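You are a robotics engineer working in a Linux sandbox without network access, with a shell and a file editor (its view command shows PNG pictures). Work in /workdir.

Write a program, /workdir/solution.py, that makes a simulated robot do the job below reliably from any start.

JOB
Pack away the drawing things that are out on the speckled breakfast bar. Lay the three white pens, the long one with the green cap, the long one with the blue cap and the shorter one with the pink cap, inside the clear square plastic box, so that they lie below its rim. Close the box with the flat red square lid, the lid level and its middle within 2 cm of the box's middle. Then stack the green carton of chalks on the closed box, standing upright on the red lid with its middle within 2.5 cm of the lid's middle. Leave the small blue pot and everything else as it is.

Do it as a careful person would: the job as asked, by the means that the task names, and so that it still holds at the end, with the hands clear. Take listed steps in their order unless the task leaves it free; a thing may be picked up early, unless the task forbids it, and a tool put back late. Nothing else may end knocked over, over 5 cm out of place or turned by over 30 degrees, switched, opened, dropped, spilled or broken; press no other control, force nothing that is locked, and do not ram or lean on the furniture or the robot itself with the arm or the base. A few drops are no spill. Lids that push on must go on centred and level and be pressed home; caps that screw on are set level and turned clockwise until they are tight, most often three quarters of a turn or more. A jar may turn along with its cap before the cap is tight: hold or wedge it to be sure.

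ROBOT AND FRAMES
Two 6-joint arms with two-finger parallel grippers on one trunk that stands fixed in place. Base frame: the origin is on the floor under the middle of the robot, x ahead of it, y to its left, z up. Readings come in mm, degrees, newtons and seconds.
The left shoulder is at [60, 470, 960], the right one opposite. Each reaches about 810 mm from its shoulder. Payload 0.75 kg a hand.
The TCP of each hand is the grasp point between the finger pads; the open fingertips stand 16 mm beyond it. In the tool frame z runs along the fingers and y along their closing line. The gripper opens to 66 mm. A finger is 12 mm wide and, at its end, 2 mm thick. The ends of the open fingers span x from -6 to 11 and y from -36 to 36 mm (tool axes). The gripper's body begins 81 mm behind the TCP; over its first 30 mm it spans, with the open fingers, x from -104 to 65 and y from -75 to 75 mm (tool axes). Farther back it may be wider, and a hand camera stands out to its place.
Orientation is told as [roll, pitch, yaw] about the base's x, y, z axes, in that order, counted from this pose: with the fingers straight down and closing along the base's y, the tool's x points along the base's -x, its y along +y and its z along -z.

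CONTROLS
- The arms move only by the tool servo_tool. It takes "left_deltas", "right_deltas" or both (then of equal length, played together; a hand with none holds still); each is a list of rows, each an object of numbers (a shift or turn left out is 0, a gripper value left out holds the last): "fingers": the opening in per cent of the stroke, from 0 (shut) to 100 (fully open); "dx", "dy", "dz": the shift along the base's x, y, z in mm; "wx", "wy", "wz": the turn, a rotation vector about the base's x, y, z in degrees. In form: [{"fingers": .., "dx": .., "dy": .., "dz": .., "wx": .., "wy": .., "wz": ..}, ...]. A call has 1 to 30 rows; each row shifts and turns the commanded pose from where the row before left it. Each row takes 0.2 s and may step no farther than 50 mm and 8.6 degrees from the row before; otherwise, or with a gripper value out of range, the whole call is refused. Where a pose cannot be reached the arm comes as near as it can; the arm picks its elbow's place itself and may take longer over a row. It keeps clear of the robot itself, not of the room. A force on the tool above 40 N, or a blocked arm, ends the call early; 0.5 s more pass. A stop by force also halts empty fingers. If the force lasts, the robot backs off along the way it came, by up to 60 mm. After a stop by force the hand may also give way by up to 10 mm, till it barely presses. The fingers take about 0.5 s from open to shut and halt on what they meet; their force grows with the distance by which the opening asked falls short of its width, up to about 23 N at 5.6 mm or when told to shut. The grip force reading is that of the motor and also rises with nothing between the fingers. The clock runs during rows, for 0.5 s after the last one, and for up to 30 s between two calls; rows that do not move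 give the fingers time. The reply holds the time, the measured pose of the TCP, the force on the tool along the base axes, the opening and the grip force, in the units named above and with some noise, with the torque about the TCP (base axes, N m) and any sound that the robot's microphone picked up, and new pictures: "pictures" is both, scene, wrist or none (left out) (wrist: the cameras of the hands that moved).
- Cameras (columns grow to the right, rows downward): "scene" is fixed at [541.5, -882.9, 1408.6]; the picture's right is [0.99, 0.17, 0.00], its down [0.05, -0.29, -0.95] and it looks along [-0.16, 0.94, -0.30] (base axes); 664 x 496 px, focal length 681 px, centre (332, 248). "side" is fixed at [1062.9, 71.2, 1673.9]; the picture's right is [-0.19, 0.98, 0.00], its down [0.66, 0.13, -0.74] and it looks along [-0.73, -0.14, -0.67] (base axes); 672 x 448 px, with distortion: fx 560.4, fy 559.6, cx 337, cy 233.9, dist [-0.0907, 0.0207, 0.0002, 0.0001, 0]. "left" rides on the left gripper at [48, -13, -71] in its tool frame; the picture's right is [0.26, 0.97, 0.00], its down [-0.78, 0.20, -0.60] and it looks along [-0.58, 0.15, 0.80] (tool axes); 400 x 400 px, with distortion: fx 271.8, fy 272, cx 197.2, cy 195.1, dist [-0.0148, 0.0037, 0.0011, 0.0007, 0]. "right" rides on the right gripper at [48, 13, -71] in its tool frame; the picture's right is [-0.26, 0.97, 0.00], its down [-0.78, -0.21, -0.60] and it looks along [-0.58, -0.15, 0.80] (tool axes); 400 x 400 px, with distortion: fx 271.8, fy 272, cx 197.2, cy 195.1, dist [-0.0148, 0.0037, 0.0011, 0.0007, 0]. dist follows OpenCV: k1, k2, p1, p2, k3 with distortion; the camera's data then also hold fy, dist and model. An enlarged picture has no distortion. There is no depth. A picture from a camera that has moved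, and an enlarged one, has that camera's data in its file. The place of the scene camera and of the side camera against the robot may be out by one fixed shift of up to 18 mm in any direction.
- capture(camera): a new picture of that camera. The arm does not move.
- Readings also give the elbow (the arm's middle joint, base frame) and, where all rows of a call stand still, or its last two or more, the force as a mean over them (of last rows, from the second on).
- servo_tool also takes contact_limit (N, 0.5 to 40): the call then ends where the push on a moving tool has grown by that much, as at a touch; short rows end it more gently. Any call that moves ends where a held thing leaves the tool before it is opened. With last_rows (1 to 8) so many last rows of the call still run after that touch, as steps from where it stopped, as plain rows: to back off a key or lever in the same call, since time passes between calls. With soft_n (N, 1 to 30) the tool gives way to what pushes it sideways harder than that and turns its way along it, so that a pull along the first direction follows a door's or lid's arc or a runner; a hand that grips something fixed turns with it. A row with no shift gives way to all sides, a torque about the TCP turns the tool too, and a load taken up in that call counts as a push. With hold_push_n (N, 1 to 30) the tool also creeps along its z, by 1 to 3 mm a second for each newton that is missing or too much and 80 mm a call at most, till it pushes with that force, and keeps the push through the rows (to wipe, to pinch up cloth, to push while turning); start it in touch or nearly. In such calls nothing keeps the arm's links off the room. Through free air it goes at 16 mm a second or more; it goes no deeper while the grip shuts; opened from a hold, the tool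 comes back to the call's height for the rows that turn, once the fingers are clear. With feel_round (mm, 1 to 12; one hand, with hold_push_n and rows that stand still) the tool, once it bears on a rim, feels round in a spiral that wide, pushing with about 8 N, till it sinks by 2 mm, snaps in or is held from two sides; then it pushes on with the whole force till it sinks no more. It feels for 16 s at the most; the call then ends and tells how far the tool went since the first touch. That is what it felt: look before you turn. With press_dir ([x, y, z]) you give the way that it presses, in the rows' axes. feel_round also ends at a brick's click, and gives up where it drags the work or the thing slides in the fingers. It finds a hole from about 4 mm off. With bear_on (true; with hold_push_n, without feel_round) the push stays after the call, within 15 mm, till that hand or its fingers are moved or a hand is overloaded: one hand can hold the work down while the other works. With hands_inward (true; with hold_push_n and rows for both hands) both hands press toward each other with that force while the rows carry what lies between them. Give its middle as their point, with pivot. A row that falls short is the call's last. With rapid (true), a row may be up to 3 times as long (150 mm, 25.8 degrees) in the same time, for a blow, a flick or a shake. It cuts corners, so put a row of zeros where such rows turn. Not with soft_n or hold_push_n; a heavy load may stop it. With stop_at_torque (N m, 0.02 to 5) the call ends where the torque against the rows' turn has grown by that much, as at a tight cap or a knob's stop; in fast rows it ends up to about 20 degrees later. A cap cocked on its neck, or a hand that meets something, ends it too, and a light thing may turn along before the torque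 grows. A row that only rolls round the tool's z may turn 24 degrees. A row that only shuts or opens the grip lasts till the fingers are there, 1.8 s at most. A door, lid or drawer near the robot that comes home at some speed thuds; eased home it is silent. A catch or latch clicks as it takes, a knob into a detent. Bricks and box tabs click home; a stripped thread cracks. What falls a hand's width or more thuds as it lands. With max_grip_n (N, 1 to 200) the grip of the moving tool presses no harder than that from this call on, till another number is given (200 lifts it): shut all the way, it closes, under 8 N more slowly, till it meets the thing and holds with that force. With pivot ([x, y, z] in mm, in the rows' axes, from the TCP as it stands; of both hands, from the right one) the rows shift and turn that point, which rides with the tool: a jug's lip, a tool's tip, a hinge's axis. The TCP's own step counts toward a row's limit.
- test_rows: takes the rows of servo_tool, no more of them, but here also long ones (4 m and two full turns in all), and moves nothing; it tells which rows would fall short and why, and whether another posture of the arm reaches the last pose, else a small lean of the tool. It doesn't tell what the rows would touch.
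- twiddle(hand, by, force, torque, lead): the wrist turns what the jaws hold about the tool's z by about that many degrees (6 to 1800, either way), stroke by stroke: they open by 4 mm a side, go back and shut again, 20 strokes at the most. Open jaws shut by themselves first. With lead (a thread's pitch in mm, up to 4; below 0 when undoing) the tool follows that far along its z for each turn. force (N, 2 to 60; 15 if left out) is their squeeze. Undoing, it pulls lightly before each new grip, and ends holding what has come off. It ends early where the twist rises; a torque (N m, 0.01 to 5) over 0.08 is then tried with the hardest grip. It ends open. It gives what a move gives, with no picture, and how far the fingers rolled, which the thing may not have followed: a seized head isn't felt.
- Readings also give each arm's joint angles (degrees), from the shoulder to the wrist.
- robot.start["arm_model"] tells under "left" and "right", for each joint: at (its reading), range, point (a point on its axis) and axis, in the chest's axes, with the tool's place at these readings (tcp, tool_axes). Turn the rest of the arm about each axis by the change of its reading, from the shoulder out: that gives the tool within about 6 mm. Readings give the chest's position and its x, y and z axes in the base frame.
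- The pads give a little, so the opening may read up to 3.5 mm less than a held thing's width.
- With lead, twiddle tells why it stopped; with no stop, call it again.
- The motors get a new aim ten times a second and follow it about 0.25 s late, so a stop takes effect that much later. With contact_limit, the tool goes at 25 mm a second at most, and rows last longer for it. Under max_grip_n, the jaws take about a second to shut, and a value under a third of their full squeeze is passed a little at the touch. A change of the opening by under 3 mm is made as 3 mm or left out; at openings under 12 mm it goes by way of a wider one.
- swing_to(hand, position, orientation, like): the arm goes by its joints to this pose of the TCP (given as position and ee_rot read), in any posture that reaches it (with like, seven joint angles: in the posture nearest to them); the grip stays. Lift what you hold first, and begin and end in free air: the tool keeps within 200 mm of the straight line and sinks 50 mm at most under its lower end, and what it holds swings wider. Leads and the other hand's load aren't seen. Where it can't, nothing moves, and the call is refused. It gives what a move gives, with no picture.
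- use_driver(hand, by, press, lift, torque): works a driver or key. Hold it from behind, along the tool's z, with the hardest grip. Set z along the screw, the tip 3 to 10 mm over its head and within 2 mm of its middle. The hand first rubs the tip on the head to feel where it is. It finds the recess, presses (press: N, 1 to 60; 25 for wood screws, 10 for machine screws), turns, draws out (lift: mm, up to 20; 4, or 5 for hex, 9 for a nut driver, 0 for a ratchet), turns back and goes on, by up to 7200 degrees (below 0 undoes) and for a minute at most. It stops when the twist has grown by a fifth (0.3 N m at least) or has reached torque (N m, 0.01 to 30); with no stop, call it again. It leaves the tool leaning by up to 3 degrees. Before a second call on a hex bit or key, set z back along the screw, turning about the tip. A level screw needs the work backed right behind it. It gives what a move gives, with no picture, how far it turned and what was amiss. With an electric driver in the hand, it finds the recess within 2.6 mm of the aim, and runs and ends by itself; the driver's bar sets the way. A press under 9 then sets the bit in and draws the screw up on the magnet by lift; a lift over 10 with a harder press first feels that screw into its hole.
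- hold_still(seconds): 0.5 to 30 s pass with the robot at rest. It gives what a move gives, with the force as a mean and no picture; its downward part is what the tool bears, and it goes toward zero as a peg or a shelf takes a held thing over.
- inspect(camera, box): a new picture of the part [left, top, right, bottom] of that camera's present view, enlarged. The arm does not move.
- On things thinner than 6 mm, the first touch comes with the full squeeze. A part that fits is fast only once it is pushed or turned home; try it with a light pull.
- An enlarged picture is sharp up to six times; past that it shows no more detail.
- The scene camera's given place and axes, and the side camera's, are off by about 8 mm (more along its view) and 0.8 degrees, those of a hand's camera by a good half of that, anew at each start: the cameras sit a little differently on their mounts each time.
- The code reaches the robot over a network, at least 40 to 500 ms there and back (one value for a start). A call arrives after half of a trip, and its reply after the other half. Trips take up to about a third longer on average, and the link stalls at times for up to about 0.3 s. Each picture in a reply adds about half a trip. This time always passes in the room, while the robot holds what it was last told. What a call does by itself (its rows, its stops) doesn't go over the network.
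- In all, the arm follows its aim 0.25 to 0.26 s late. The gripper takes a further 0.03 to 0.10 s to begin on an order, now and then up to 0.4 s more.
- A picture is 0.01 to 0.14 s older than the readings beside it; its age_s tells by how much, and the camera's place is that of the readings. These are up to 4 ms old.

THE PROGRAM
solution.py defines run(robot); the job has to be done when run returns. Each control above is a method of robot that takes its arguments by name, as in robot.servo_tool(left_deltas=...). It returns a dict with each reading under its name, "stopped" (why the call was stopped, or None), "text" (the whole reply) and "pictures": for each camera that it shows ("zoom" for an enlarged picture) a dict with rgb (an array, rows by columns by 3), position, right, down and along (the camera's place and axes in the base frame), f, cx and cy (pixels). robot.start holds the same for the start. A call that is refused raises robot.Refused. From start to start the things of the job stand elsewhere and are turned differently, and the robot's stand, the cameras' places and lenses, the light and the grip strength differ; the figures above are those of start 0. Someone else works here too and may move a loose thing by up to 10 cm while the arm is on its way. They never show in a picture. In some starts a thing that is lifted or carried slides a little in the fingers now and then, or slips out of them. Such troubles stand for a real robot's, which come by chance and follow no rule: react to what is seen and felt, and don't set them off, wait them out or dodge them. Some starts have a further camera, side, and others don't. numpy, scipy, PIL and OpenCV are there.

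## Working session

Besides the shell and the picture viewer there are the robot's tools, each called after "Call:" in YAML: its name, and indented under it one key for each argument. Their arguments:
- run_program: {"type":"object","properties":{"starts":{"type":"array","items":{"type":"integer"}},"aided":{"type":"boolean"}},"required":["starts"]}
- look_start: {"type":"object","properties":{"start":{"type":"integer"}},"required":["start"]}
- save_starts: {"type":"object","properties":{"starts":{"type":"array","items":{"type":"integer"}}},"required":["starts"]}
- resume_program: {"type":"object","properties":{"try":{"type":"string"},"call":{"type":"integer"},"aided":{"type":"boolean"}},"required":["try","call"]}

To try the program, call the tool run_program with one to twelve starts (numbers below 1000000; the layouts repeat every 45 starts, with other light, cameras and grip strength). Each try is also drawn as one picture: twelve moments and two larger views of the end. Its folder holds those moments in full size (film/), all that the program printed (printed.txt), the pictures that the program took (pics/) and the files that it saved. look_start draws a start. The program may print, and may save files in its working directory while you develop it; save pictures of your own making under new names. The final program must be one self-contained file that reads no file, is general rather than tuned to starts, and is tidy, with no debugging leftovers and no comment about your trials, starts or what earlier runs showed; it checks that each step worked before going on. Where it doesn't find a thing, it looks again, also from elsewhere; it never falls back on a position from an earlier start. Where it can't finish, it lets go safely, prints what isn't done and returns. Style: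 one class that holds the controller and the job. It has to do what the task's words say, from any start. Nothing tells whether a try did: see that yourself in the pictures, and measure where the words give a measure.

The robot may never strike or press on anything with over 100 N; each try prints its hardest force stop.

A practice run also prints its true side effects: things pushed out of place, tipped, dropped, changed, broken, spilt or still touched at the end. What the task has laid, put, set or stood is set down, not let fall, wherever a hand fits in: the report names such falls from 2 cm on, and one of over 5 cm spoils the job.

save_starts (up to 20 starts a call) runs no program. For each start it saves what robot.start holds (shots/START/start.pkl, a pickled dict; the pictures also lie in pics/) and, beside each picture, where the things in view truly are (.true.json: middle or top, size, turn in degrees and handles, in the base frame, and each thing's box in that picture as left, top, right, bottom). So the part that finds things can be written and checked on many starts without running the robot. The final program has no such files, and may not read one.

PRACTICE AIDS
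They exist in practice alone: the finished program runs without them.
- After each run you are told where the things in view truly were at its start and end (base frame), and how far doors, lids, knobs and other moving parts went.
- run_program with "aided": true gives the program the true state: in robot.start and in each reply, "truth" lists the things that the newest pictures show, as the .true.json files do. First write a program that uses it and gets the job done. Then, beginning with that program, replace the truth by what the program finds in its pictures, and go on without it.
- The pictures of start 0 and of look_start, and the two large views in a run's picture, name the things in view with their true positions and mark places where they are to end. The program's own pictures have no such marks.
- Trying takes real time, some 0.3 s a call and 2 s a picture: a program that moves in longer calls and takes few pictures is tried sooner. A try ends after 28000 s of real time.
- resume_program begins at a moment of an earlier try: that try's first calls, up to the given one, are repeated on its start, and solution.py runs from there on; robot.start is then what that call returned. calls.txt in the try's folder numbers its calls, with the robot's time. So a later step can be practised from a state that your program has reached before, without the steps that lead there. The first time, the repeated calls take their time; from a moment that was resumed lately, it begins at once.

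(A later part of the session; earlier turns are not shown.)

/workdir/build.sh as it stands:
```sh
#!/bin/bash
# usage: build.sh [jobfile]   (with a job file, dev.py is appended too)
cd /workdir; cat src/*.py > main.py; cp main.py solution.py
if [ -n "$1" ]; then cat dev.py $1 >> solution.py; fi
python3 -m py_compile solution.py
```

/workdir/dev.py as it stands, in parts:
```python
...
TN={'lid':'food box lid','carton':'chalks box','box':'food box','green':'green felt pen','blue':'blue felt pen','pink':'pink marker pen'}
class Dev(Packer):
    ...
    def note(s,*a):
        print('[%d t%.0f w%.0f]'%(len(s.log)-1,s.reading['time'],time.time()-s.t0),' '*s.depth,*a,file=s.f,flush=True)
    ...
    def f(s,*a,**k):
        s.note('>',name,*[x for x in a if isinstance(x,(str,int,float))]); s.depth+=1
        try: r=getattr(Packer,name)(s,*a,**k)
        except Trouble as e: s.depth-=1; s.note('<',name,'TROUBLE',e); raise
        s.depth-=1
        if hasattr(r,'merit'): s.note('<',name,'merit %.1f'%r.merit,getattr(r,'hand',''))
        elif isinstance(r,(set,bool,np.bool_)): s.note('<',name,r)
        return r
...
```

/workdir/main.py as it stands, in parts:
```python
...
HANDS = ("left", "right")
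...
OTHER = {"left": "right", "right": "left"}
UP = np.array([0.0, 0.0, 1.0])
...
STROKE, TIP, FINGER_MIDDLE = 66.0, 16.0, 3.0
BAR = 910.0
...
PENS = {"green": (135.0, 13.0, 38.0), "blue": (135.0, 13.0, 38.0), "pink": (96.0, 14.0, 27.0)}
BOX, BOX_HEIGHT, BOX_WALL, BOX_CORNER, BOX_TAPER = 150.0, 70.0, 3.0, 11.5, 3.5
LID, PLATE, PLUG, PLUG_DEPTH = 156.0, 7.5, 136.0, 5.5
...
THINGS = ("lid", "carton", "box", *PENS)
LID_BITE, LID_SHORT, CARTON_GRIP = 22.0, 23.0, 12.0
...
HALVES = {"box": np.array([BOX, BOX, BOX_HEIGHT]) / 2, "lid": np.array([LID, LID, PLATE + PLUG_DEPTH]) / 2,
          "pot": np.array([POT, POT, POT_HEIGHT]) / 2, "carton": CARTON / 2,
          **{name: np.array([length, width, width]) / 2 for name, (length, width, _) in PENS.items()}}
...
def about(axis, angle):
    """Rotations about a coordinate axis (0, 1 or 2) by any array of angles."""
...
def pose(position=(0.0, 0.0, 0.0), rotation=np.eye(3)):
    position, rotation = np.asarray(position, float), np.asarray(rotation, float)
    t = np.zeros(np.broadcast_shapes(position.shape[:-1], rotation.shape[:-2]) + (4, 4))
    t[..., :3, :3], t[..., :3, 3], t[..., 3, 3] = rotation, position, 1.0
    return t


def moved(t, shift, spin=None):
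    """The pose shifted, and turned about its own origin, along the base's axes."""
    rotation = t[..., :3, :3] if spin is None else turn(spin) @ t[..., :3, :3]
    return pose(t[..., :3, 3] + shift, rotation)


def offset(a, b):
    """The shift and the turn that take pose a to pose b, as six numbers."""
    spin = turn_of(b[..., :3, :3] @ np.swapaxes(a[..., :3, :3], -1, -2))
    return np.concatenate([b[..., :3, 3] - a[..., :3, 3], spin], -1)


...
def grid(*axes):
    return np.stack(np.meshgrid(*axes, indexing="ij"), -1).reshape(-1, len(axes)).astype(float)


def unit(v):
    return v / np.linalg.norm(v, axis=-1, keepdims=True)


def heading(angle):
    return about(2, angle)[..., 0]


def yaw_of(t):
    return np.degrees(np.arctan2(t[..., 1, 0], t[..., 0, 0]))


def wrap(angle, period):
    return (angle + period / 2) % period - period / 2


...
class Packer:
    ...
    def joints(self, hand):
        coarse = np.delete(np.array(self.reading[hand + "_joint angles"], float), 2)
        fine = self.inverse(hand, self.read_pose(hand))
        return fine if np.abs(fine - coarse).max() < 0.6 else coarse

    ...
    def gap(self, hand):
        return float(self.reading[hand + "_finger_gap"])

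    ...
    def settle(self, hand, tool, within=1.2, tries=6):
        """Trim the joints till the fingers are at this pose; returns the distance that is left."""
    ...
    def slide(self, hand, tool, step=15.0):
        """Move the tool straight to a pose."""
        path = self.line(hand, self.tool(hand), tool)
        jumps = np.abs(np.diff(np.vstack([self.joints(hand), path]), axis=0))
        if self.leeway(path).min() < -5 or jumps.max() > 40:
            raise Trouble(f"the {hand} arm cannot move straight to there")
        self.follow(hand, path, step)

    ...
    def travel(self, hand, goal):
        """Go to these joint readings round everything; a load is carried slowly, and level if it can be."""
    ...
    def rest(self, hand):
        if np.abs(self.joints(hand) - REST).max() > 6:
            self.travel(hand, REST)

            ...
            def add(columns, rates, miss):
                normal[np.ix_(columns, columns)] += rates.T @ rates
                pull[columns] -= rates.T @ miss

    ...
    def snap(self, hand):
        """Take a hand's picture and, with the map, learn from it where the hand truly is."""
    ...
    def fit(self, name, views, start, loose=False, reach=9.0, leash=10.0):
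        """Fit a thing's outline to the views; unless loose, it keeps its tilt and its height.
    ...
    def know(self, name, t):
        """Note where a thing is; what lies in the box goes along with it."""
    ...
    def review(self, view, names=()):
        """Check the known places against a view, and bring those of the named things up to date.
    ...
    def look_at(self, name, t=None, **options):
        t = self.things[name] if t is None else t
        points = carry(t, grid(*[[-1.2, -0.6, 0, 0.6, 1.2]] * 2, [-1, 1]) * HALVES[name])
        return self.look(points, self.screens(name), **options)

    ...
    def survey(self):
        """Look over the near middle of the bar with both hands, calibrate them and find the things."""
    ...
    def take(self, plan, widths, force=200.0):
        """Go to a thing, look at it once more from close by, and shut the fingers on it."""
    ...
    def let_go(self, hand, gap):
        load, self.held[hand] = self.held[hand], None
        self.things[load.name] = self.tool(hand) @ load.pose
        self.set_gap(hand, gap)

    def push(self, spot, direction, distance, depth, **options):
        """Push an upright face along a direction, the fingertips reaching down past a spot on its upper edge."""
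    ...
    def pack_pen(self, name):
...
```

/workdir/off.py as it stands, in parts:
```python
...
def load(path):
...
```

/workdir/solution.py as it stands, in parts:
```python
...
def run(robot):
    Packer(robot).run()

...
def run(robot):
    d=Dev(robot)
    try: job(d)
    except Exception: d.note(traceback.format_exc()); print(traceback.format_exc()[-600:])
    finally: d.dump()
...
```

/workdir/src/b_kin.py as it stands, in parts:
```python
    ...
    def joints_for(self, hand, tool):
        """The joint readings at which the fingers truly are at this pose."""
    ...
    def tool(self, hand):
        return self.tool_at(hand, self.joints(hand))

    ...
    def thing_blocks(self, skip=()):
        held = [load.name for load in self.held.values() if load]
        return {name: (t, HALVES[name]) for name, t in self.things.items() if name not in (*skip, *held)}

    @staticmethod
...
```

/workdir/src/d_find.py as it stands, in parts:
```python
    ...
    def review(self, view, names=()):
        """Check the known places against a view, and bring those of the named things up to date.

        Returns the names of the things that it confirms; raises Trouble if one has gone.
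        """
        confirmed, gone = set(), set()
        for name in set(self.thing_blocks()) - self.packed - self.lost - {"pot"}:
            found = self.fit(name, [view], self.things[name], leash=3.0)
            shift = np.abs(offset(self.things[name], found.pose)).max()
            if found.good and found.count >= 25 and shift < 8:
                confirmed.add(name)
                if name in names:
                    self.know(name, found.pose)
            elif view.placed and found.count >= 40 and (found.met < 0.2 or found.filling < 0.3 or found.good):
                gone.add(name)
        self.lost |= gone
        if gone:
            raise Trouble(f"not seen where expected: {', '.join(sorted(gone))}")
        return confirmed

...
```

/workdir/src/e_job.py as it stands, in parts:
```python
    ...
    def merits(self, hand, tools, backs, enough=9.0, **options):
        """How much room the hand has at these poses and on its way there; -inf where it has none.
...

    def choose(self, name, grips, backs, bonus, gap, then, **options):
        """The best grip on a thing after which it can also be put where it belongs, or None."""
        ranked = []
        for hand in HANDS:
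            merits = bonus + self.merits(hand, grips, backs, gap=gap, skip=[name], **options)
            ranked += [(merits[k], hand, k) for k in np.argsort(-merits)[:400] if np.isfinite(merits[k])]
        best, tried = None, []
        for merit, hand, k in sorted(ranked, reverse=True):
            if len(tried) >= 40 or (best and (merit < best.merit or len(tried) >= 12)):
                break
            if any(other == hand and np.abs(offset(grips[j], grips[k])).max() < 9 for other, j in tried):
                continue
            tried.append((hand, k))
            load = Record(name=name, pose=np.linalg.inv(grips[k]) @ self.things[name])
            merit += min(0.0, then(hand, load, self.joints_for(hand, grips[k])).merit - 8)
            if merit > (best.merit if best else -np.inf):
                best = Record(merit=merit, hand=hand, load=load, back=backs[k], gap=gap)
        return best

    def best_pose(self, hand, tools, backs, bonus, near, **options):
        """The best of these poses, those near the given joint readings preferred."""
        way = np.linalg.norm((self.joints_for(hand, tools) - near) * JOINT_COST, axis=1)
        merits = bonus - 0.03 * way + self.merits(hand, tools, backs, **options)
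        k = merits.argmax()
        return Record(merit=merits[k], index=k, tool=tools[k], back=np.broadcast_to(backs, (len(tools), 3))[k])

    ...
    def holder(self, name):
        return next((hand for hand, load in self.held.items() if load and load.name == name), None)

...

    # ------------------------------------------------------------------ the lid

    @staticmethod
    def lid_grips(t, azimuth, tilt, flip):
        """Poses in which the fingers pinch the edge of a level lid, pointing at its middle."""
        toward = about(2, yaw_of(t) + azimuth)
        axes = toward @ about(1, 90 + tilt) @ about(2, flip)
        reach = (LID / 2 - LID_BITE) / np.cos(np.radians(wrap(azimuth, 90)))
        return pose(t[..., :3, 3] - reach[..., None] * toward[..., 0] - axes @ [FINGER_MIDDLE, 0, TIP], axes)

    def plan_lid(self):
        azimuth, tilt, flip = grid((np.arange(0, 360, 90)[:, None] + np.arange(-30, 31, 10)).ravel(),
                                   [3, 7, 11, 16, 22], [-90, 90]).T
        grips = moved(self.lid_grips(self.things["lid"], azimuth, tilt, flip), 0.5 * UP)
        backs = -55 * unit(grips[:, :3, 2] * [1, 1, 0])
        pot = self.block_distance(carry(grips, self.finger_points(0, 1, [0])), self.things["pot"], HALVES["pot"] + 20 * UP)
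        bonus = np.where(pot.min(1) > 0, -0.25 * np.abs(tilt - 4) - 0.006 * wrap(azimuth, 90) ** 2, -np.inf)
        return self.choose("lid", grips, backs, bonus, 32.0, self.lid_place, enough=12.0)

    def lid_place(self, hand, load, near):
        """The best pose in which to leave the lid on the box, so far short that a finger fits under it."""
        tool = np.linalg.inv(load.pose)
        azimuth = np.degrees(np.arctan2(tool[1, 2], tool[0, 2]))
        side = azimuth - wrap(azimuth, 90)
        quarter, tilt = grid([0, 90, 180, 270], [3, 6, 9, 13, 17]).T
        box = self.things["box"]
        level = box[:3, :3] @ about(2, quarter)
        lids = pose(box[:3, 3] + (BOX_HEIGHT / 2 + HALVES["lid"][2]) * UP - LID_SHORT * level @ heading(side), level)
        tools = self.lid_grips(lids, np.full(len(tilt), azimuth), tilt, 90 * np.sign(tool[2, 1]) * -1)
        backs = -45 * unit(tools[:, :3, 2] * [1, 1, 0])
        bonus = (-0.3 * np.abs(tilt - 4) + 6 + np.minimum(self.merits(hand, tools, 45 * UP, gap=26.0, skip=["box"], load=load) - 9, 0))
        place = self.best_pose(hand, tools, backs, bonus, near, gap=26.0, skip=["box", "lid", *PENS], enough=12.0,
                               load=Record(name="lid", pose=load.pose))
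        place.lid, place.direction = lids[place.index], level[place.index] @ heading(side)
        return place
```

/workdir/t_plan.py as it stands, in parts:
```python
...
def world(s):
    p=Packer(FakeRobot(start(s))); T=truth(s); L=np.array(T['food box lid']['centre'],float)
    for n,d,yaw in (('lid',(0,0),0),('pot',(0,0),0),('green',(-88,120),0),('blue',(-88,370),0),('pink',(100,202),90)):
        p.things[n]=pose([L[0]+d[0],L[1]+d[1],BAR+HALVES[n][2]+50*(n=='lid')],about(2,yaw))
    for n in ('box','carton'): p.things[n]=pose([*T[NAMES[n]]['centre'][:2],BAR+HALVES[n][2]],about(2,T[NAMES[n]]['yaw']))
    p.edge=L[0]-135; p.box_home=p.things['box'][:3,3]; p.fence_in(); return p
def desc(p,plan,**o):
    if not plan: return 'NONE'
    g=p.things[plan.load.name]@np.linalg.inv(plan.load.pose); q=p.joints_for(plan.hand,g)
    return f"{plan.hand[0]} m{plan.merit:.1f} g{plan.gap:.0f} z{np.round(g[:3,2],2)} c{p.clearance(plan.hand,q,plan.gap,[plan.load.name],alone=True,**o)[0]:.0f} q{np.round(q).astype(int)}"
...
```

```bash
cd /workdir; python3 - <<'E'
s=open('src/b_kin.py').read()
s=s.replace('''        held = [load.name for load in self.held.values() if load]
        return {name: (t, HALVES[name]) for name, t in self.things.items() if name not in (*skip, *held)}
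''','''        for hand, load in self.held.items():
            if load:
                self.things[load.name] = self.tool(hand) @ load.pose
        return {name: (t, HALVES[name]) for name, t in self.things.items() if name not in skip}
''')
open('src/b_kin.py','w').write(s)
s=open('src/d_find.py').read()
s=s.replace('''        for name in set(self.thing_blocks()) - self.packed - self.lost - {"pot"}:
''','''        for name in [name for name in THINGS if name not in self.packed | self.lost and not self.holder(name)]:
''')
open('src/d_find.py','w').write(s)
s=open('src/e_job.py').read()
i=s.index('    # ------------------------------------------------------------------ the lid')
s=s[:i]
open('src/e_job.py','w').write(s)
open('src/f_lid.py','w').write('''    # ------------------------------------------------------------------ the lid

    def seat(self):
        """The lid's pose on the closed box, in the quarter turn that is nearest to how it lies."""
        box = self.things["box"]
        quarter = 90 * np.round((yaw_of(self.things["lid"]) - yaw_of(box)) / 90)
        return box @ pose((BOX_HEIGHT / 2 + PLATE - HALVES["lid"][2]) * UP, about(2, quarter))

    def closed(self):
        if not {"lid", "box"} <= set(self.things) - self.lost or self.holder("lid"):
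            return False
        miss = offset(self.seat(), self.things["lid"])
        return np.hypot(*miss[:2]) < 8 and abs(miss[2]) < 2.2 and np.hypot(*miss[3:5]) < 1.3

    @staticmethod
    def pitched(tool, tilt):
        """A hand with one finger over the other, turned about its tips to point down by this angle."""
        angle = (tilt + np.degrees(np.arcsin(tool[..., 2, 2]))) * np.sign(tool[..., 2, 1])
        return tool @ pose(TIP * UP, about(0, angle)) @ pose(-TIP * UP)

    def plan_lid(self):
        """The best way to pinch the lid's edge, the fingers pointing at its middle."""
        lid = self.things["lid"]
        azimuth, tilt, flip = grid((np.arange(0, 360, 90)[:, None] + np.arange(-30, 31, 10)).ravel(),
                                   [3, 7, 11, 16, 22], [-90, 90]).T
        toward, axes = heading(azimuth), about(2, azimuth) @ about(1, 90 + tilt) @ about(2, flip)
        reach = (LID / 2 - LID_BITE) / np.cos(np.radians(wrap(azimuth, 90)))
        grips = lid @ pose(0.5 * UP - reach[:, None] * toward - axes @ [FINGER_MIDDLE, 0, TIP], axes)
        bonus = -0.25 * np.abs(tilt - 4) - 0.006 * wrap(azimuth, 90) ** 2
        return self.choose("lid", grips, -55 * toward @ lid[:3, :3].T, bonus, 32.0, self.lid_place, enough=12.0,
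                           skip=["pot"])

    def lid_left_short(self, load, quarter, tilt):
        """The hand's pose with the lid lying on the box, so far short that a finger fits under it."""
        side = 90 * np.round(np.degrees(np.arctan2(load.pose[2, 1], load.pose[2, 0])) / 90)
        short = pose([-LID_SHORT, 0, BOX_HEIGHT / 2 + 4.3], about(1, 2.4) @ about(2, -side))
        lid = self.things["box"] @ pose(rotation=about(2, quarter)) @ short
        return self.pitched(lid @ np.linalg.inv(load.pose), tilt)

    def lid_place(self, hand, load, near):
        quarter, tilt = grid([0, 90, 180, 270], [0, 3, 6, 9, 13, 17]).T
        tools = self.lid_left_short(load, quarter, tilt)
        options = dict(gap=26.0, skip=["box", *PENS], load=load, enough=12.0)
        backs = -40 * unit(tools[:, :3, 2] * [1, 1, 0])
        bonus = np.minimum(self.merits(hand, tools, 45 * UP, **options) - 9, 0) - 0.3 * tilt + 4
        place = self.best_pose(hand, tools, backs, bonus, near, **options)
        place.way = quarter[place.index], tilt[place.index]
        return place
''')
s=open('src/e_job.py').read()
s=s.replace('def choose(self, name, grips, backs, bonus, gap, then, **options):','def choose(self, name, grips, backs, bonus, gap, then, skip=(), **options):').replace('gap=gap, skip=[name], **options)','gap=gap, skip=[name, *skip], **options)')
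open('src/e_job.py','w').write(s)
E
./build.sh; cat > t_plan2.py <<'E'
from t_plan import *
for s in map(int,sys.argv[1:]):
    p=world(s)
    for n in PENS: p.things[n]=moved(p.things['box'],-25*UP); p.packed.add(n)
    t=time.time(); plan=p.plan_lid(); o=f'{s} {desc(p,plan)}'
    if plan:
        g=p.things['lid']@np.linalg.inv(plan.load.pose); pl=p.lid_place(plan.hand,plan.load,p.joints_for(plan.hand,g))
        o+=f' | m{pl.merit:.1f} tilt{pl.way[1]:.0f} z{np.round(pl.tool[:3,2],2)} q{np.round(p.joints_for(plan.hand,pl.tool)).astype(int)}'
    print(o,'%.1fs'%(time.time()-t))
E
timeout 500 python3 t_plan2.py $(seq 0 29)
```

```text
0 l m14.2 g32 z[ 1.   -0.   -0.05] c7 q[ 77  49  67 -93  77  26] | m17.0 tilt0 z[0.99 0.14 0.  ] q[ 82  19 124 -90  90  52] 0.1s
1 l m13.6 g32 z[ 0.98 -0.17 -0.05] c6 q[ 82  48  69 -96  73  27] | m16.0 tilt0 z[ 0.93 -0.36 -0.  ] q[  77    4  149 -121   75   67] 0.2s
2 r m13.6 g32 z[ 0.98 -0.17 -0.05] c6 q[ 72   8 146 -96  84  64] | m16.9 tilt0 z[ 0.99 -0.14 -0.  ] q[ 92  39  86 -84  98  35] 0.1s
3 r m12.8 g32 z[ 0.98 -0.17 -0.05] c6 q[  67    3  156 -101   82   69] | m15.6 tilt0 z[ 0.92 -0.39 -0.  ] q[ 90  36  90 -76 108  38] 0.1s
4 r m14.1 g32 z[ 1.    0.   -0.05] c7 q[  73    8  146 -104   80   65] | m16.5 tilt0 z[ 0.99 -0.12  0.  ] q[ 86  46  72 -89  93  28] 0.1s
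5 r m13.5 g32 z[ 0.98 -0.17 -0.05] c6 q[  61   10  142 -106   79   63] | m17.1 tilt0 z[ 1.   -0.09 -0.  ] q[ 82  35  92 -92  88  37] 0.1s
6 r m13.6 g32 z[ 0.98 -0.17 -0.05] c6 q[ 72   8 146 -96  84  64] | m16.2 tilt0 z[ 0.95 -0.33 -0.  ] q[ 88  47  69 -82 105  27] 0.1s
7 l m14.2 g32 z[ 1.   -0.   -0.05] c7 q[ 77  49  67 -93  77  26] | m17.2 tilt0 z[0.97 0.22 0.  ] q[ 77  23 116 -90  90  49] 0.1s
8 r m13.4 g32 z[ 0.98 -0.17 -0.05] c6 q[  54    6  151 -113   77   68] | m17.6 tilt0 z[ 0.98  0.17 -0.  ] q[  76   16  128 -110   76   56] 0.1s
9 r m13.6 g32 z[ 0.98 -0.17 -0.05] c6 q[ 72   8 146 -96  84  64] | m17.1 tilt0 z[ 0.72  0.69 -0.  ] q[  68    5  147 -153   65   78] 0.1s
10 r m13.6 g32 z[ 0.98 -0.17 -0.05] c6 q[ 72   8 146 -96  84  64] | m17.8 tilt0 z[ 0.93  0.37 -0.  ] q[  88   15  130 -110   77   57] 0.1s
11 l m14.2 g32 z[ 1.   -0.   -0.05] c7 q[ 77  49  67 -93  77  26] | m16.3 tilt0 z[ 0.99 -0.14  0.  ] q[  72   10  139 -113   77   62] 0.1s
12 r m13.4 g32 z[ 0.98 -0.17 -0.05] c6 q[  54    6  151 -113   77   68] | m17.1 tilt0 z[ 0.98 -0.17 -0.  ] q[ 76  30 103 -93  87  43] 0.1s
13 r m12.8 g32 z[ 0.98 -0.17 -0.05] c6 q[  67    3  156 -101   82   69] | m17.5 tilt0 z[ 1.    0.04 -0.  ] q[ 84  21 119 -96  85  50] 0.1s
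14 r m13.6 g32 z[ 0.98 -0.17 -0.05] c6 q[ 72   8 146 -96  84  64] | m16.6 tilt0 z[ 0.93 -0.36 -0.  ] q[ 85  44  75 -82 104  30] 0.1s
15 r m13.6 g32 z[ 0.98 -0.17 -0.05] c6 q[ 72   8 146 -96  84  64] | m17.5 tilt0 z[ 0.99  0.1  -0.  ] q[ 88  25 112 -96  85  47] 0.1s
16 l m14.2 g32 z[ 1.   -0.   -0.05] c7 q[ 82  39  87 -92  82  36] | m17.1 tilt0 z[0.99 0.16 0.  ] q[ 81  10 139 -90  90  59] 0.1s
17 l m14.2 g32 z[ 1.   -0.   -0.05] c7 q[ 77  49  67 -93  77  26] | m16.7 tilt0 z[ 1. -0.  0.] q[ 81  13 133 -97  85  57] 0.1s
18 r m13.6 g32 z[ 0.98 -0.17 -0.05] c6 q[ 72   8 146 -96  84  64] | m17.0 tilt0 z[ 0.97 -0.26 -0.  ] q[ 89  38  88 -82 101  36] 0.1s
19 l m14.2 g32 z[ 1.   -0.   -0.05] c7 q[ 77  49  67 -93  77  26] | m17.4 tilt0 z[0.94 0.34 0.  ] q[ 75  26 111 -86  94  47] 0.1s
20 l m14.2 g32 z[ 1.   -0.   -0.05] c7 q[ 77  49  66 -93  77  26] | m16.7 tilt0 z[ 1. -0.  0.] q[  77   16  130 -101   82   56] 0.1s
21 r m13.6 g32 z[ 0.98 -0.17 -0.05] c6 q[ 72   8 146 -96  84  64] | m17.7 tilt0 z[ 0.97  0.24 -0.  ] q[  86   20  121 -105   79   52] 0.1s
22 r m14.1 g32 z[ 1.    0.   -0.05] c7 q[  70   21  122 -105   76   54] | m17.4 tilt0 z[0.97 0.24 0.  ] q[  84   40   83 -101   73   35] 0.1s
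23 r m14.2 g32 z[ 1.    0.   -0.05] c7 q[ 80  25 114 -96  81  49] | m9.6 tilt17 z[ 0.17  0.94 -0.29] q[ 57  20 105 125  27 134] 0.1s
24 l m13.6 g32 z[ 0.98 -0.17 -0.05] c6 q[ 82  48  69 -96  73  28] | m16.3 tilt0 z[ 0.98 -0.21 -0.  ] q[  79    8  142 -110   79   63] 0.2s
25 r m14.1 g32 z[ 1.    0.   -0.05] c7 q[  76   14  136 -101   80   60] | m16.8 tilt0 z[ 1.   -0.07  0.  ] q[ 89  46  72 -89  93  28] 0.1s
26 r m13.6 g32 z[ 0.98 -0.17 -0.05] c6 q[ 72   8 146 -96  84  64] | m17.2 tilt0 z[ 1.   -0.02 -0.  ] q[ 86  32  98 -92  87  40] 0.1s
27 r m12.8 g32 z[ 0.98 -0.17 -0.05] c6 q[  67    3  155 -101   82   69] | m16.9 tilt0 z[ 0.98 -0.21 -0.  ] q[ 92  32  99 -81 100  41] 0.1s
28 r m13.6 g32 z[ 0.98 -0.17 -0.05] c6 q[ 80  32 102 -88  88  43] | m9.0 tilt13 z[ 0.29  0.93 -0.22] q[ 59  23 103 148  26 116] 0.1s
29 r m13.6 g32 z[ 0.98 -0.17 -0.05] c6 q[ 72   8 146 -96  84  64] | m8.7 tilt13 z[ 0.82 -0.53 -0.22] q[ 85  52  50 -70 114  19] 0.1s
```

```bash
cd /workdir; cat > j_lid.py <<'E'
def tr(d,name):
    for t in d.log[-1][2].get('truth',[]) or []:
        if t['name']==TN[name]: d.note('TRUTH',{k:v for k,v in t.items() if k not in ('box',)})
def job(d):
    d.survey()
    for n in PENS: d.pack_pen(n)
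    plan=d.plan_lid(); hand=d.take(plan,(5,17))
    d.slide(hand,moved(d.tool(hand),45*UP),8)
    d.thing_blocks()
    def watch(v):
        d.thing_blocks(); f=d.fit('lid',[v],d.things['lid'],loose=True,reach=20,leash=15); f=d.fit('lid',[v],f.pose,loose=True)
        d.note('lidfit',offset(d.things['lid'],f.pose),f.count,f.met,f.doubt,f.filling,'tool z',d.tool(hand)[:3,2]*57.3,'gap',d.gap(hand)); tr(d,'lid')
        if f.good: d.held[hand].pose=np.linalg.inv(d.tool(hand))@f.pose
    d.snap(hand)
    watch(d.look_at('lid'))
    place=d.lid_place(hand,d.held[hand],d.joints(hand))
    d.rest(OTHER[hand])
    d.travel(hand,d.joints_for(hand,moved(place.tool,45*UP))); d.snap(hand)
    v=d.look_at('lid'); watch(v); d.review(v,['box'])
    for h in (25,10,0):
        t=moved(d.lid_left_short(d.held[hand],*place.way),h*UP); d.slide(hand,t,6); d.settle(hand,t,1.0,3); watch(d.snap(OTHER[hand]))
    d.let_go(hand,26); d.slide(hand,moved(d.tool(hand),place.back),8)
    v=d.snap(OTHER[hand]); f=d.fit('lid',[v],d.things['lid'],loose=True); d.know('lid',f.pose); d.note('miss',offset(d.seat(),f.pose)); tr(d,'lid'); tr(d,'box')
    seat=d.seat(); direction=seat[:3,:3]@heading(90*np.round(np.degrees(np.arctan2(*((seat[:3,3]-f.pose[:3,3])@seat[:3,:3])[1::-1]))/90))
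    dist=(seat[:3,3]-f.pose[:3,3])@direction
    spot=f.pose[:3,3]-LID/2*direction; spot[2]=BAR+BOX_HEIGHT+13
    h=d.push(spot,direction,dist+1,12,skip=['lid'])
    d.things['lid']=seat
    v=d.look_at('lid'); f=d.fit('lid',[v],d.things['lid'],loose=True); d.know('lid',f.pose); d.review(v,['box']); d.note('miss',offset(d.seat(),f.pose),d.closed()); tr(d,'lid'); tr(d,'box')
    for h in HANDS: d.rest(h)
E
./build.sh j_lid.py
```

```text
(no output)
```

Call:
run_program:
  starts: [0]
  aided: true

```text
start 0: the program ran to its end; ended at 91 s after 37 calls; force stops 0; side effects: none; picture: runs/008_start0/film.png
truly, at the start (base frame, mm): green felt pen middle [362.0, 70.0, 916.0], turned 90.0 degrees; food box middle [398.0, 181.0, 945.0], turned 98.0 degrees; blue felt pen middle [362.0, 320.0, 916.0], turned 90.0 degrees; pink marker pen middle [550.0, 152.0, 917.0], turned 0.0 degrees; food box lid middle [450.0, -50.0, 966.0], turned 0.0 degrees; chalks box middle [655.0, 96.0, 1000.0], turned 0.0 degrees; dumpling press lever middle [430.0, -539.0, 1023.0], turned to 105.0 degrees (shut 0.0, open 105.0); dumpling press middle [430.0, -642.0, 935.0], turned 0.0 degrees; lettuce heart middle [564.0, -474.0, 942.0], turned 0.0 degrees; lettuce heart middle [571.0, -416.0, 940.0], turned 3.0 degrees; salad board middle [565.0, -440.0, 915.0], turned 0.0 degrees; snack pot middle [450.0, -50.0, 935.0], turned 0.0 degrees; filled dumpling wrapper middle [600.0, -605.0, 931.0], turned 0.0 degrees; blue-sprig dumpling plate middle [600.0, -640.0, 919.0], turned 86.0 degrees; filled dumpling wrapper middle [600.0, -675.0, 931.0], turned 0.0 degrees
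truly, at the end (base frame, mm): green felt pen middle [362.0, 70.0, 916.0], turned 90.0 degrees; food box middle [398.0, 181.0, 945.0], turned 98.0 degrees; blue felt pen middle [362.0, 320.0, 916.0], turned 90.0 degrees; pink marker pen middle [550.0, 152.0, 917.0], turned 0.0 degrees; food box lid middle [450.0, -50.0, 966.0], turned 0.0 degrees; chalks box middle [655.0, 96.0, 1000.0], turned 0.0 degrees; snack pot middle [450.0, -50.0, 935.0], turned 0.0 degrees; bunch of chrysanthemums middle [740.0, -181.0, 1142.0], turned 0.0 degrees; tall glass vase middle [750.0, -190.0, 1027.0], turned 0.0 degrees
truly, parts that move: dumpling press lever turns from 0 (shut) to 105 (open) degrees: 105 at the start, 105 to 105 on the way, 105 at the end
    try: r=getattr(Packer,name)(s,*a,**k)
           ~~~~~~~~~~~~~~~~~~~~^^^^^^^^^^
  File "solution.py", line 1080, in survey
    self.lost = {name for name in THINGS if not self.find(name, views, WORK_MIDDLE, WORK_REACH)}
                                                ~~~~~~~~~^^^^^^^^^^^^^^^^^^^^^^^^^^^^^^^^^^^^^^
  File "solution.py", line 964, in find
    "carton": [0.0] + [BOX_HEIGHT + PLATE] * ("box" in self.things and self.closed())}
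                      ~~~~~~~~~~~~~~~~~~~~~^~~~~~~~~~~~~~~~~~~~~~~~~~~~~~~~~~~~~~~~~~
TypeError: can't multiply sequence by non-int of type 'numpy.bool'
```

```bash
cd /workdir; sed -i 's/\[0.0\] + \[BOX_HEIGHT + PLATE\] \* ("box" in self.things and self.closed())}/[0.0, BOX_HEIGHT + PLATE] if self.closed() else [0.0]}/' src/d_find.py; cat > replay.py <<'E'
# usage: replay.py run_dir [tail]  -- runs the present solution.py (dev build) on logged replies until they part
import sys, pickle, os, importlib.util, numpy as np
log=pickle.load(open(sys.argv[1]+'/log.pkl','rb'))
class End(BaseException): pass
class R:
    class Refused(Exception): pass
    def __init__(s): s.start=log[0][2]; s.i=0
    def __getattr__(s,c):
        def f(**a):
            s.i+=1
            if s.i>=len(log) or log[s.i][0]!=c or set(a)!=set(log[s.i][1]): raise End(f'parted at {s.i}/{len(log)}: {c}')
            return log[s.i][2]
        return f
spec=importlib.util.spec_from_file_location('solution','/workdir/solution.py'); m=importlib.util.module_from_spec(spec); sys.modules['solution']=m; spec.loader.exec_module(m)
os.makedirs('/workdir/v/replay',exist_ok=True); os.chdir('/workdir/v/replay')
try: m.run(R())
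except End as e: print(e)
os.system('tail -n %s dev.txt'%(sys.argv[2] if len(sys.argv)>2 else 30))
E
./build.sh j_lid.py; python3 replay.py runs/008_start0 40
```

```text
[0 t0 w0]  > survey
[3 t7 w0]   snap left #0 False  q [ 44  17  52  24  79 121]
[5 t11 w0]   snap left #1 False  q [ 33 -12  89  18  68 131]
[7 t15 w0]   snap left #2 False  q [ 61  -4  86 -30  58 156]
[9 t19 w0]   snap left #3 False  q [ 65  34  30 -29  76 151]
[11 t22 w0]   snap left #4 False  q [ 50  29  47  10  51 141]
[13 t27 w0]   snap left #5 False  q [56  2 87 39 39 85]
[16 t39 w1]   snap left #6 False  q [  78   10   71  -43   73 -110]
[18 t43 w1]   snap left #7 False  q [  54   26   35  -23   93 -150]
[22 t57 w1]   snap right #8 False  q [38 -6 94 43 53 97]
[24 t61 w1]   snap right #9 False  q [ 27  10  59  28  94 115]
[26 t65 w1]   snap right #10 False  q [ 47   9  67 -14  65 155]
[28 t68 w1]   snap right #11 False  q [ 65  30  36 -27  73 149]
[30 t72 w1]   snap right #12 False  q [ 52  29  46   3  50 149]
[32 t76 w1]   snap right #13 False  q [ 77   7  82 -25  35 160]
[34 t81 w1]   snap right #14 False  q [76  8 73 -5 75 68]
[37 t90 w1]   snap right #15 False  q [ 71  12  68 -48  89 -96]
[37 t90 w10]   know lid [453.6 -52.2 966.1] yaw 90.0 tilt 0.2 
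[37 t90 w11]   know carton [ 658.4   94.  1000. ] yaw 0.1 tilt 0.0 
[37 t90 w12]   know box [401.7 178.6 945. ] yaw 8.4 tilt 0.0 
[37 t90 w15]   know green [365.6  67.5 916.5] yaw 0.1 tilt 0.0 
[37 t90 w17]   know blue [365.6 318.1 916.5] yaw 0.5 tilt 0.0 
[37 t90 w20]   know pink [553.7 149.6 917. ] yaw 89.5 tilt 0.0 
[37 t90 w21]  > pack_pen green
[37 t90 w21]   > plan_pen green
[37 t90 w22]   < plan_pen merit 9.7 left
[37 t90 w22]   > take
parted at 38/38: servo_tool
```

Call:
run_program:
  starts: [0]
  aided: true

```text
start 0: the program ran to its end; ended at 394 s after 151 calls; force stops 0; side effects: none; picture: runs/009_start0/film.png
truly, at the start (base frame, mm): green felt pen middle [362.0, 70.0, 916.0], turned 90.0 degrees; food box middle [398.0, 181.0, 945.0], turned 98.0 degrees; blue felt pen middle [362.0, 320.0, 916.0], turned 90.0 degrees; pink marker pen middle [550.0, 152.0, 917.0], turned 0.0 degrees; food box lid middle [450.0, -50.0, 966.0], turned 0.0 degrees; chalks box middle [655.0, 96.0, 1000.0], turned 0.0 degrees; dumpling press lever middle [430.0, -539.0, 1023.0], turned to 105.0 degrees (shut 0.0, open 105.0); dumpling press middle [430.0, -642.0, 935.0], turned 0.0 degrees; lettuce heart middle [564.0, -474.0, 942.0], turned 0.0 degrees; lettuce heart middle [571.0, -416.0, 940.0], turned 3.0 degrees; salad board middle [565.0, -440.0, 915.0], turned 0.0 degrees; snack pot middle [450.0, -50.0, 935.0], turned 0.0 degrees; filled dumpling wrapper middle [600.0, -605.0, 931.0], turned 0.0 degrees; blue-sprig dumpling plate middle [600.0, -640.0, 919.0], turned 86.0 degrees; filled dumpling wrapper middle [600.0, -675.0, 931.0], turned 0.0 degrees
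truly, at the end (base frame, mm): green felt pen middle [421.0, 183.0, 920.0], turned 150.0 degrees; food box middle [415.0, 183.0, 945.0], turned 98.0 degrees; blue felt pen middle [424.0, 182.0, 933.0], turned 52.0 degrees; pink marker pen middle [380.0, 169.0, 936.0], turned -31.0 degrees; food box lid middle [361.0, 172.0, 986.0], turned 5.0 degrees; chalks box middle [655.0, 96.0, 1000.0], turned 0.0 degrees; dumpling press lever middle [430.0, -539.0, 1023.0], turned to 105.0 degrees (shut 0.0, open 105.0); dumpling press middle [430.0, -642.0, 935.0], turned 0.0 degrees; lettuce heart middle [564.0, -474.0, 942.0], turned 0.0 degrees; lettuce heart middle [571.0, -416.0, 940.0], turned 3.0 degrees; salad board middle [565.0, -440.0, 915.0], turned 0.0 degrees
truly, parts that move: dumpling press lever turns from 0 (shut) to 105 (open) degrees: 105 at the start, 105 to 105 on the way, 105 at the end; near bar stool seat turns from -180 (shut) to 180 (open) degrees: -0 at the start, -0 to -0 on the way, -0 at the end
```

```bash
cd /workdir; tail -n +24 runs/009_start0/dev.txt | cut -c1-260
```

```text
[37 t90 w294]  > pack_pen green
[37 t90 w294]   > plan_pen green
[37 t90 w295]   < plan_pen merit 9.7 left
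[37 t90 w295]   > take
[40 t123 w388]    snap left #16 True [ 0.4  0.6 -0.4  0.1 -0.3  0.1] q [ 67  16  85 -23  72  76]
[40 t123 w388]    > review
[40 t123 w388]     know lid [453.3 -56.2 966.1] yaw 90.4 tilt 0.2 [-0.1 -3.6 -0.   0.   0.   0.4]
[40 t123 w388]     know carton [ 659.9   94.3 1000. ] yaw 1.0 tilt 0.0 [1.5 0.9 0.  0.  0.  1. ]
[40 t123 w388]     know box [401.6 178.3 945. ] yaw 9.1 tilt 0.0 [-0.2 -0.  -0.   0.  -0.   0.7]
[40 t123 w388]     know green [364.   67.5 916.5] yaw 0.0 tilt 0.0 [-1.6  0.2  0.   0.   0.  -0. ]
[40 t123 w388]    < review {'green', 'carton', 'box', 'lid'}
[41 t126 w394]    gap left 27.0 -> 27.0 0.1
[42 t128 w402]    settle left [-0.1  0.4 -1.1 -0.2  0.3  0. ] -> [-0.1  0.4 -1.1 -0.2  0.3  0. ] 0
[43 t130 w407]    settle left [ 0.4 -0.4 -0.4  0.1  0.1  0.2] -> [ 0.4 -0.4 -0.4  0.1  0.1  0.2] 0
[44 t132 w413]    gap left 0 -> 11.6 23.1
[47 t139 w442]   snap left #17 True [-0.   0.3 -0.1  0.1 -0.   0.1] q [ 50  20  65 -10  97 106]
[47 t139 w442]   > review
[47 t139 w442]    know box [402.3 179.1 945. ] yaw 8.2 tilt 0.0 [ 0.8  0.9 -0.  -0.   0.  -0.9]
[47 t139 w442]   < review {'box'}
[48 t143 w454]   settle left [-1.5  0.9 -0.4 -0.  -0.1 -0.4] -> [-1.5  0.9 -0.4 -0.  -0.1 -0.4] 0
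[50 t146 w465]   settle left [ 0.2 -1.1  2.6  0.1 -0.1  0. ] -> [ 0.6  0.  -1.2 -0.3  0.2  0.2] 1
[51 t148 w471]   gap left 22 -> 21.6 0.0
[52 t150 w478]   > confirm_packed green left
[53 t152 w482]    gap left 66.0 -> 66.0 0.0
[54 t152 w484]    snap left #18 True [-0.   0.2 -0.1  0.1 -0.1  0.1] q [ 50  20  65 -10  98 105]
[54 t152 w484]    know green [405.6 178.1 919.5] yaw 60.0 tilt 0.0 [  3.8  -1.1 -20.3  10.3  -6.9   6.9]
[54 t152 w484]  > pack_pen blue
[54 t152 w484]   > plan_pen blue
[54 t152 w485]   < plan_pen merit 14.1 left
[54 t152 w485]   > take
[56 t158 w502]    snap left #19 True [ 0.1  0.3 -0.  -0.1 -0.1  0.1] q [ 26  -1 106  -1  76  30]
[56 t158 w502]    > review
[56 t158 w502]    < review set()
[58 t162 w512]    snap left #20 True [-0.1  0.6 -0.1 -0.1 -0.1 -0. ] q [ 15  -7  92  18 108  20]
[58 t162 w512]    > review
[58 t162 w512]     know blue [366.  317.7 916.5] yaw 0.1 tilt 0.0 [ 0.2 -0.2 -0.  -0.   0.  -0.4]
[58 t162 w512]    < review {'pink', 'box', 'blue'}
[60 t166 w522]    snap left #21 True [-0.1  0.3 -0.2 -0.1 -0.1  0.1] q [ 26  -1 105  -1  76  30]
[60 t166 w522]    > review
[60 t166 w522]    < review set()
[61 t168 w528]    gap left 27.0 -> 27.0 0.0
[63 t172 w538]    settle left [ 0.4  0.8 -2.   0.1  0.3  0.3] -> [-0.  -0.3  0.8  0.  -0.2 -0.1] 1
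[64 t174 w543]    settle left [-0.5 -0.4 -0.4 -0.  -0.2 -0.1] -> [-0.5 -0.4 -0.4 -0.  -0.2 -0.1] 0
[65 t175 w548]    gap left 0 -> 11.6 23.4
[68 t182 w575]   snap left #22 False  q [41  9 84 -1 75  8]
[68 t182 w575]   > review
[68 t182 w575]   < review {'carton'}
[70 t187 w598]   snap right #23 True [ 0.1  0.3  0.2 -0.1 -0.  -0.1] q [43 30 65 63 65 21]
[70 t187 w598]   > review
[70 t187 w598]    know box [403.5 178.3 945. ] yaw 8.5 tilt 0.0 [ 1.2 -0.8 -0.   0.   0.   0.2]
[70 t187 w598]   < review {'pink', 'box'}
[71 t191 w612]   settle left [ 1.1 -0.3  0.5  0.2 -0.   0.2] -> [ 1.1 -0.3  0.5  0.2 -0.   0.2] 0
[72 t193 w619]   settle left [-0.4 -0.5  0.1 -0.3 -0.4 -0.2] -> [-0.4 -0.5  0.1 -0.3 -0.4 -0.2] 0
[73 t194 w624]   gap left 22 -> 21.6 0.0
[74 t197 w635]   > confirm_packed blue left
[75 t199 w640]    gap left 66.0 -> 66.0 0.0
[76 t199 w643]    snap left #24 True [ 0.3  0.4  0.  -0.1 -0.2  0.1] q [41  9 84 -2 76  8]
[79 t211 w680]    snap left #25 True [ 0.2 -0.1  0.4 -0.  -0.  -0. ] q [  38   -7   91  -12   67 -135]
[79 t211 w681]    know blue [405.5 174.8 919.5] yaw -37.0 tilt 0.0 [  1.6  -4.2 -18.8   7.3   9.8  -0.7]
[79 t211 w681]  > pack_pen pink
[79 t211 w681]   > plan_pen pink
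[79 t211 w681]   < plan_pen merit 13.6 left
[79 t211 w681]   > take
[82 t224 w719]    snap left #26 True [ 0.4 -0.1  0.3  0.1 -0.1  0.1] q [ 31  43  38   3  91 124]
[82 t224 w719]    > review
[82 t224 w719]     know pink [553.5 148.8 917. ] yaw 89.6 tilt 0.0 [-0.3 -0.4  0.  -0.  -0.   0.2]
[82 t224 w719]    < review {'pink'}
[83 t226 w725]    gap left 27.0 -> 27.0 0.1
[85 t230 w737]    settle left [-0.6  1.4 -0.9  0.3  0.3  0.3] -> [ 0.5  0.5  1.3  0.1 -0.1 -0. ] 1
[87 t233 w747]    settle left [-0.3 -0.7 -1.5 -0.2 -0.  -0.1] -> [-0.4 -0.8 -0.6 -0.1  0.2  0.1] 1
[88 t235 w752]    gap left 0 -> 12.7 22.9
[91 t241 w776]   snap left #27 False  q [ 47  20  68 -10  99 103]
[91 t241 w776]   > review
[91 t241 w776]   < review set()
[93 t249 w802]   snap right #28 True [ 0.3 -0.1  0.  -0.1  0.1 -0. ] q [ 61   7  91 -30  29 -91]
[93 t249 w802]   > review
[93 t249 w802]    know box [402.  178.8 945. ] yaw 8.4 tilt 0.0 [-1.5  0.4  0.  -0.   0.  -0.1]
[93 t249 w802]   < review {'box'}
[94 t253 w811]   settle left [ 0.2  0.9 -1.2  0.2  0.2  0.1] -> [ 0.2  0.9 -1.2  0.2  0.2  0.1] 0
[96 t256 w820]   settle left [-0.1  1.3 -2.6 -0.  -0.  -0.3] -> [-0.   0.5 -1.6 -0.   0.3  0. ] 1
[97 t258 w824]   gap left 22 -> 22.6 0.0
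[98 t261 w830]   > confirm_packed pink left
[99 t263 w833]    gap left 66.0 -> 66.0 0.1
[100 t263 w835]    snap left #29 True [ 0.1  0.4  0.2  0.1 -0.   0.1] q [ 46  19  70 -10  98 103]
[103 t274 w853]    snap left #30 True [-0.5 -0.1  0.3 -0.  -0.  -0. ] q [ 30   4  65  23  90 119]
[103 t274 w853]    know pink [332.3 107.2 920. ] yaw -120.3 tilt 0.0 [ -51.8  -66.9  -20.4    2.9   31.1 -172.6]
[103 t274 w853]  > plan_lid
[103 t274 w854]  < plan_lid merit 14.0 left
[103 t274 w854]  > take
[106 t284 w871]   snap left #31 True [ 1.5  0.7 -0.  -0.1 -0.2 -0.1] q [ 83  48  66 -87  82  26]
[106 t284 w871]   > review
[106 t284 w871]    know lid [459.3 -57.8 966.1] yaw 92.1 tilt 0.2 [ 6.  -1.7  0.  -0.   0.   1.7]
[106 t284 w871]   < review {'lid'}
[107 t287 w874]   gap left 32.0 -> 32.0 0.0
[108 t289 w878]   settle left [-0.3 -1.4 -0.7 -0.  -0.  -0.3] -> [-0.3 -1.4 -0.7 -0.  -0.  -0.3] 0
[111 t294 w886]   settle left [-1.2  0.2  1.6 -0.  -0.2 -0.3] -> [ 1.3  0.3 -0.   0.2  0.2  0.2] 2
[112 t296 w889]   gap left 0 -> 12.7 22.7
[114 t299 w897]  snap left #32 False  q [ 77  48  57 -87  79  18]
[116 t305 w911]  snap right #33 True [ 0.   0.7  0.7 -0.  -0.1  0. ] q [24  1 73 48 72 98]
[116 t305 w911]  lidfit [-4.7  5.4 -4.  -0.2  5.3 -2.3] 115 0.95 1.5175988787548895 0.97307694 tool z [56.9  1.9 -6.6] gap 12.1
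[116 t305 w911]  TRUTH {'name': 'food box lid', 'centre': [448.0, -49.0, 1012.0], 'size': [156.0, 156.0, 13.0], 'yaw': 0.0, 'tilt': 5, 'foot_top_z': [998.0, 1026.0]}
[119 t315 w938]  snap left #34 False  q [ 81  16 118 -90  92  47]
[122 t324 w958]  snap right #35 True [ 0.2  0.3  0.2 -0.  -0.  -0. ] q [  50   17   69   28   39 -158]
[122 t324 w959]  lidfit [ 0.8 -0.2  0.9 -0.4  0.8  0.1] 132 0.9416058394160584 0.7675118689097119 0.9549037 tool z [56.3 10.7 -0.2] gap 12.0
[122 t324 w959]  TRUTH {'name': 'food box lid', 'centre': [377.0, 180.0, 1028.0], 'size': [156.0, 156.0, 13.0], 'yaw': 9.0, 'tilt': 1, 'foot_top_z': [1019.0, 1036.0]}
[122 t324 w959]  > review
[122 t324 w959]   know box [402.  178.9 945. ] yaw 8.6 tilt 0.0 [-0.   0.1 -0.  -0.  -0.   0.1]
[122 t324 w959]  < review {'box'}
[124 t329 w967]  settle left [-1.3  0.6 -0.1  0.2 -0.1 -0.1] -> [ 0.  -0.2  0.6 -0.1 -0.  -0.1] 1
[125 t329 w969]  snap right #36 True [ 0.2  0.3  0.3 -0.  -0.  -0. ] q [  50   17   69   28   39 -158]
[125 t329 w969]  lidfit [-0.1 -0.1  0.3 -0.2  0.2  0.1] 120 0.952 0.8033341156583844 0.9607086 tool z [56.3 10.8 -0. ] gap 12.0
[125 t329 w969]  TRUTH {'name': 'food box lid', 'centre': [376.0, 180.0, 1010.0], 'size': [156.0, 156.0, 13.0], 'yaw': 9.0, 'tilt': 1, 'foot_top_z': [1002.0, 1018.0]}
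[126 t331 w974]  settle left [ 0.2 -0.  -1.   0.4  0.2 -0.1] -> [ 0.2 -0.  -1.   0.4  0.2 -0.1] 0
[127 t331 w976]  snap right #37 True [ 0.1  0.4  0.4 -0.  -0.  -0. ] q [  50   17   68   28   39 -158]
[127 t331 w976]  lidfit [ 0.  -0.1 -0.1 -0.1 -0.2 -0.1] 113 0.9322033898305084 0.8855320595803468 0.96290106 tool z [56.3 10.7  0.1] gap 12.0
[127 t331 w976]  TRUTH {'name': 'food box lid', 'centre': [376.0, 180.0, 996.0], 'size': [156.0, 156.0, 13.0], 'yaw': 9.0, 'tilt': 1, 'foot_top_z': [988.0, 1004.0]}
[131 t338 w990]  settle left [ 0.   0.9 -3.6  0.1  0.3  0.4] -> [-0.1  1.1 -3.3  0.1  0.6  0.3] 3
[132 t338 w992]  snap right #38 True [ 0.   0.3  0.5 -0.  -0.   0. ] q [  50   17   69   28   39 -158]
[132 t338 w992]  lidfit [ 0.1  0.6 -0.5  0.1  0.3  0.1] 110 0.9043478260869565 1.2218017137434727 0.9635271 tool z [56.3 10.5  0.6] gap 11.9
[132 t338 w992]  TRUTH {'name': 'food box lid', 'centre': [376.0, 178.0, 989.0], 'size': [156.0, 156.0, 13.0], 'yaw': 8.0, 'tilt': 1, 'foot_top_z': [981.0, 998.0]}
[133 t345 w1007]  gap left 26 -> 21.1 0.0
[135 t348 w1015]  snap right #39 True [ 0.3  0.3  0.5 -0.1  0.   0. ] q [  50   17   69   28   39 -158]
[135 t348 w1015]  know lid [349.2 154.5 992. ] yaw 83.8 tilt 8.4 [-30.2 -20.1   1.3   1.8  -7.2 -14.7]
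[135 t348 w1015]  miss [-52.8 -24.4  11.    1.9  -8.2 -14.8]
[135 t348 w1015]  TRUTH {'name': 'food box lid', 'centre': [346.0, 159.0, 990.0], 'size': [156.0, 156.0, 13.0], 'yaw': -7.0, 'tilt': 9, 'foot_top_z': [968.0, 1012.0]}
[135 t348 w1015]  TRUTH {'name': 'food box', 'centre': [400.0, 181.0, 945.0], 'size': [150.0, 150.0, 70.0], 'yaw': 99.0, 'tilt': 0, 'foot_top_z': [910.0, 980.0]}
[135 t348 w1015]  > push 56.81175510915804 12
[138 t359 w1039]   gap left 56.0 -> 55.9 0.1
[140 t364 w1050]   snap left #40 False  q [ 69   0  94 -21  82  84]
[140 t364 w1050]   > review
[140 t364 w1050]   < review {'carton'}
[141 t367 w1054]   settle left [-0.1 -1.6 -1.2  0.2  0.1 -0.1] -> [-0.1 -1.6 -1.2  0.2  0.1 -0.1] 0
[142 t368 w1057]   settle left [-0.4  0.2  0.   0.2  0.   0.2] -> [-0.4  0.2  0.   0.2  0.   0.2] 0
[145 t376 w1076]   settle left [1.  0.2 0.5 0.2 0.3 0.2] -> [1.  0.2 0.5 0.2 0.3 0.2] 0
[149 t386 w1096]  gap left 66.0 -> 65.9 0.1
[150 t386 w1098]  snap left #41 True [ 0.2  0.2 -0.1 -0.  -0.1  0. ] q [ 64   0  80 -25  77 154]
[150 t386 w1098]  know lid [402.6 172.6 983.7] yaw 95.4 tilt 2.4 [ 0.6 -6.4  2.7  2.3  0.8 -3.2]
[150 t386 w1098]  > review
[150 t386 w1098]  < review {'carton'}
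[150 t386 w1098]  miss [ 0.6 -6.4  2.7  2.3  0.8 -3.2] False
[150 t386 w1098]  TRUTH {'name': 'food box lid', 'centre': [361.0, 172.0, 986.0], 'size': [156.0, 156.0, 13.0], 'yaw': 5.0, 'tilt': 0, 'foot_top_z': [980.0, 993.0]}
[150 t386 w1098]  TRUTH {'name': 'food box', 'centre': [415.0, 183.0, 945.0], 'size': [150.0, 150.0, 70.0], 'yaw': 98.0, 'tilt': 0, 'foot_top_z': [910.0, 980.0]}
```

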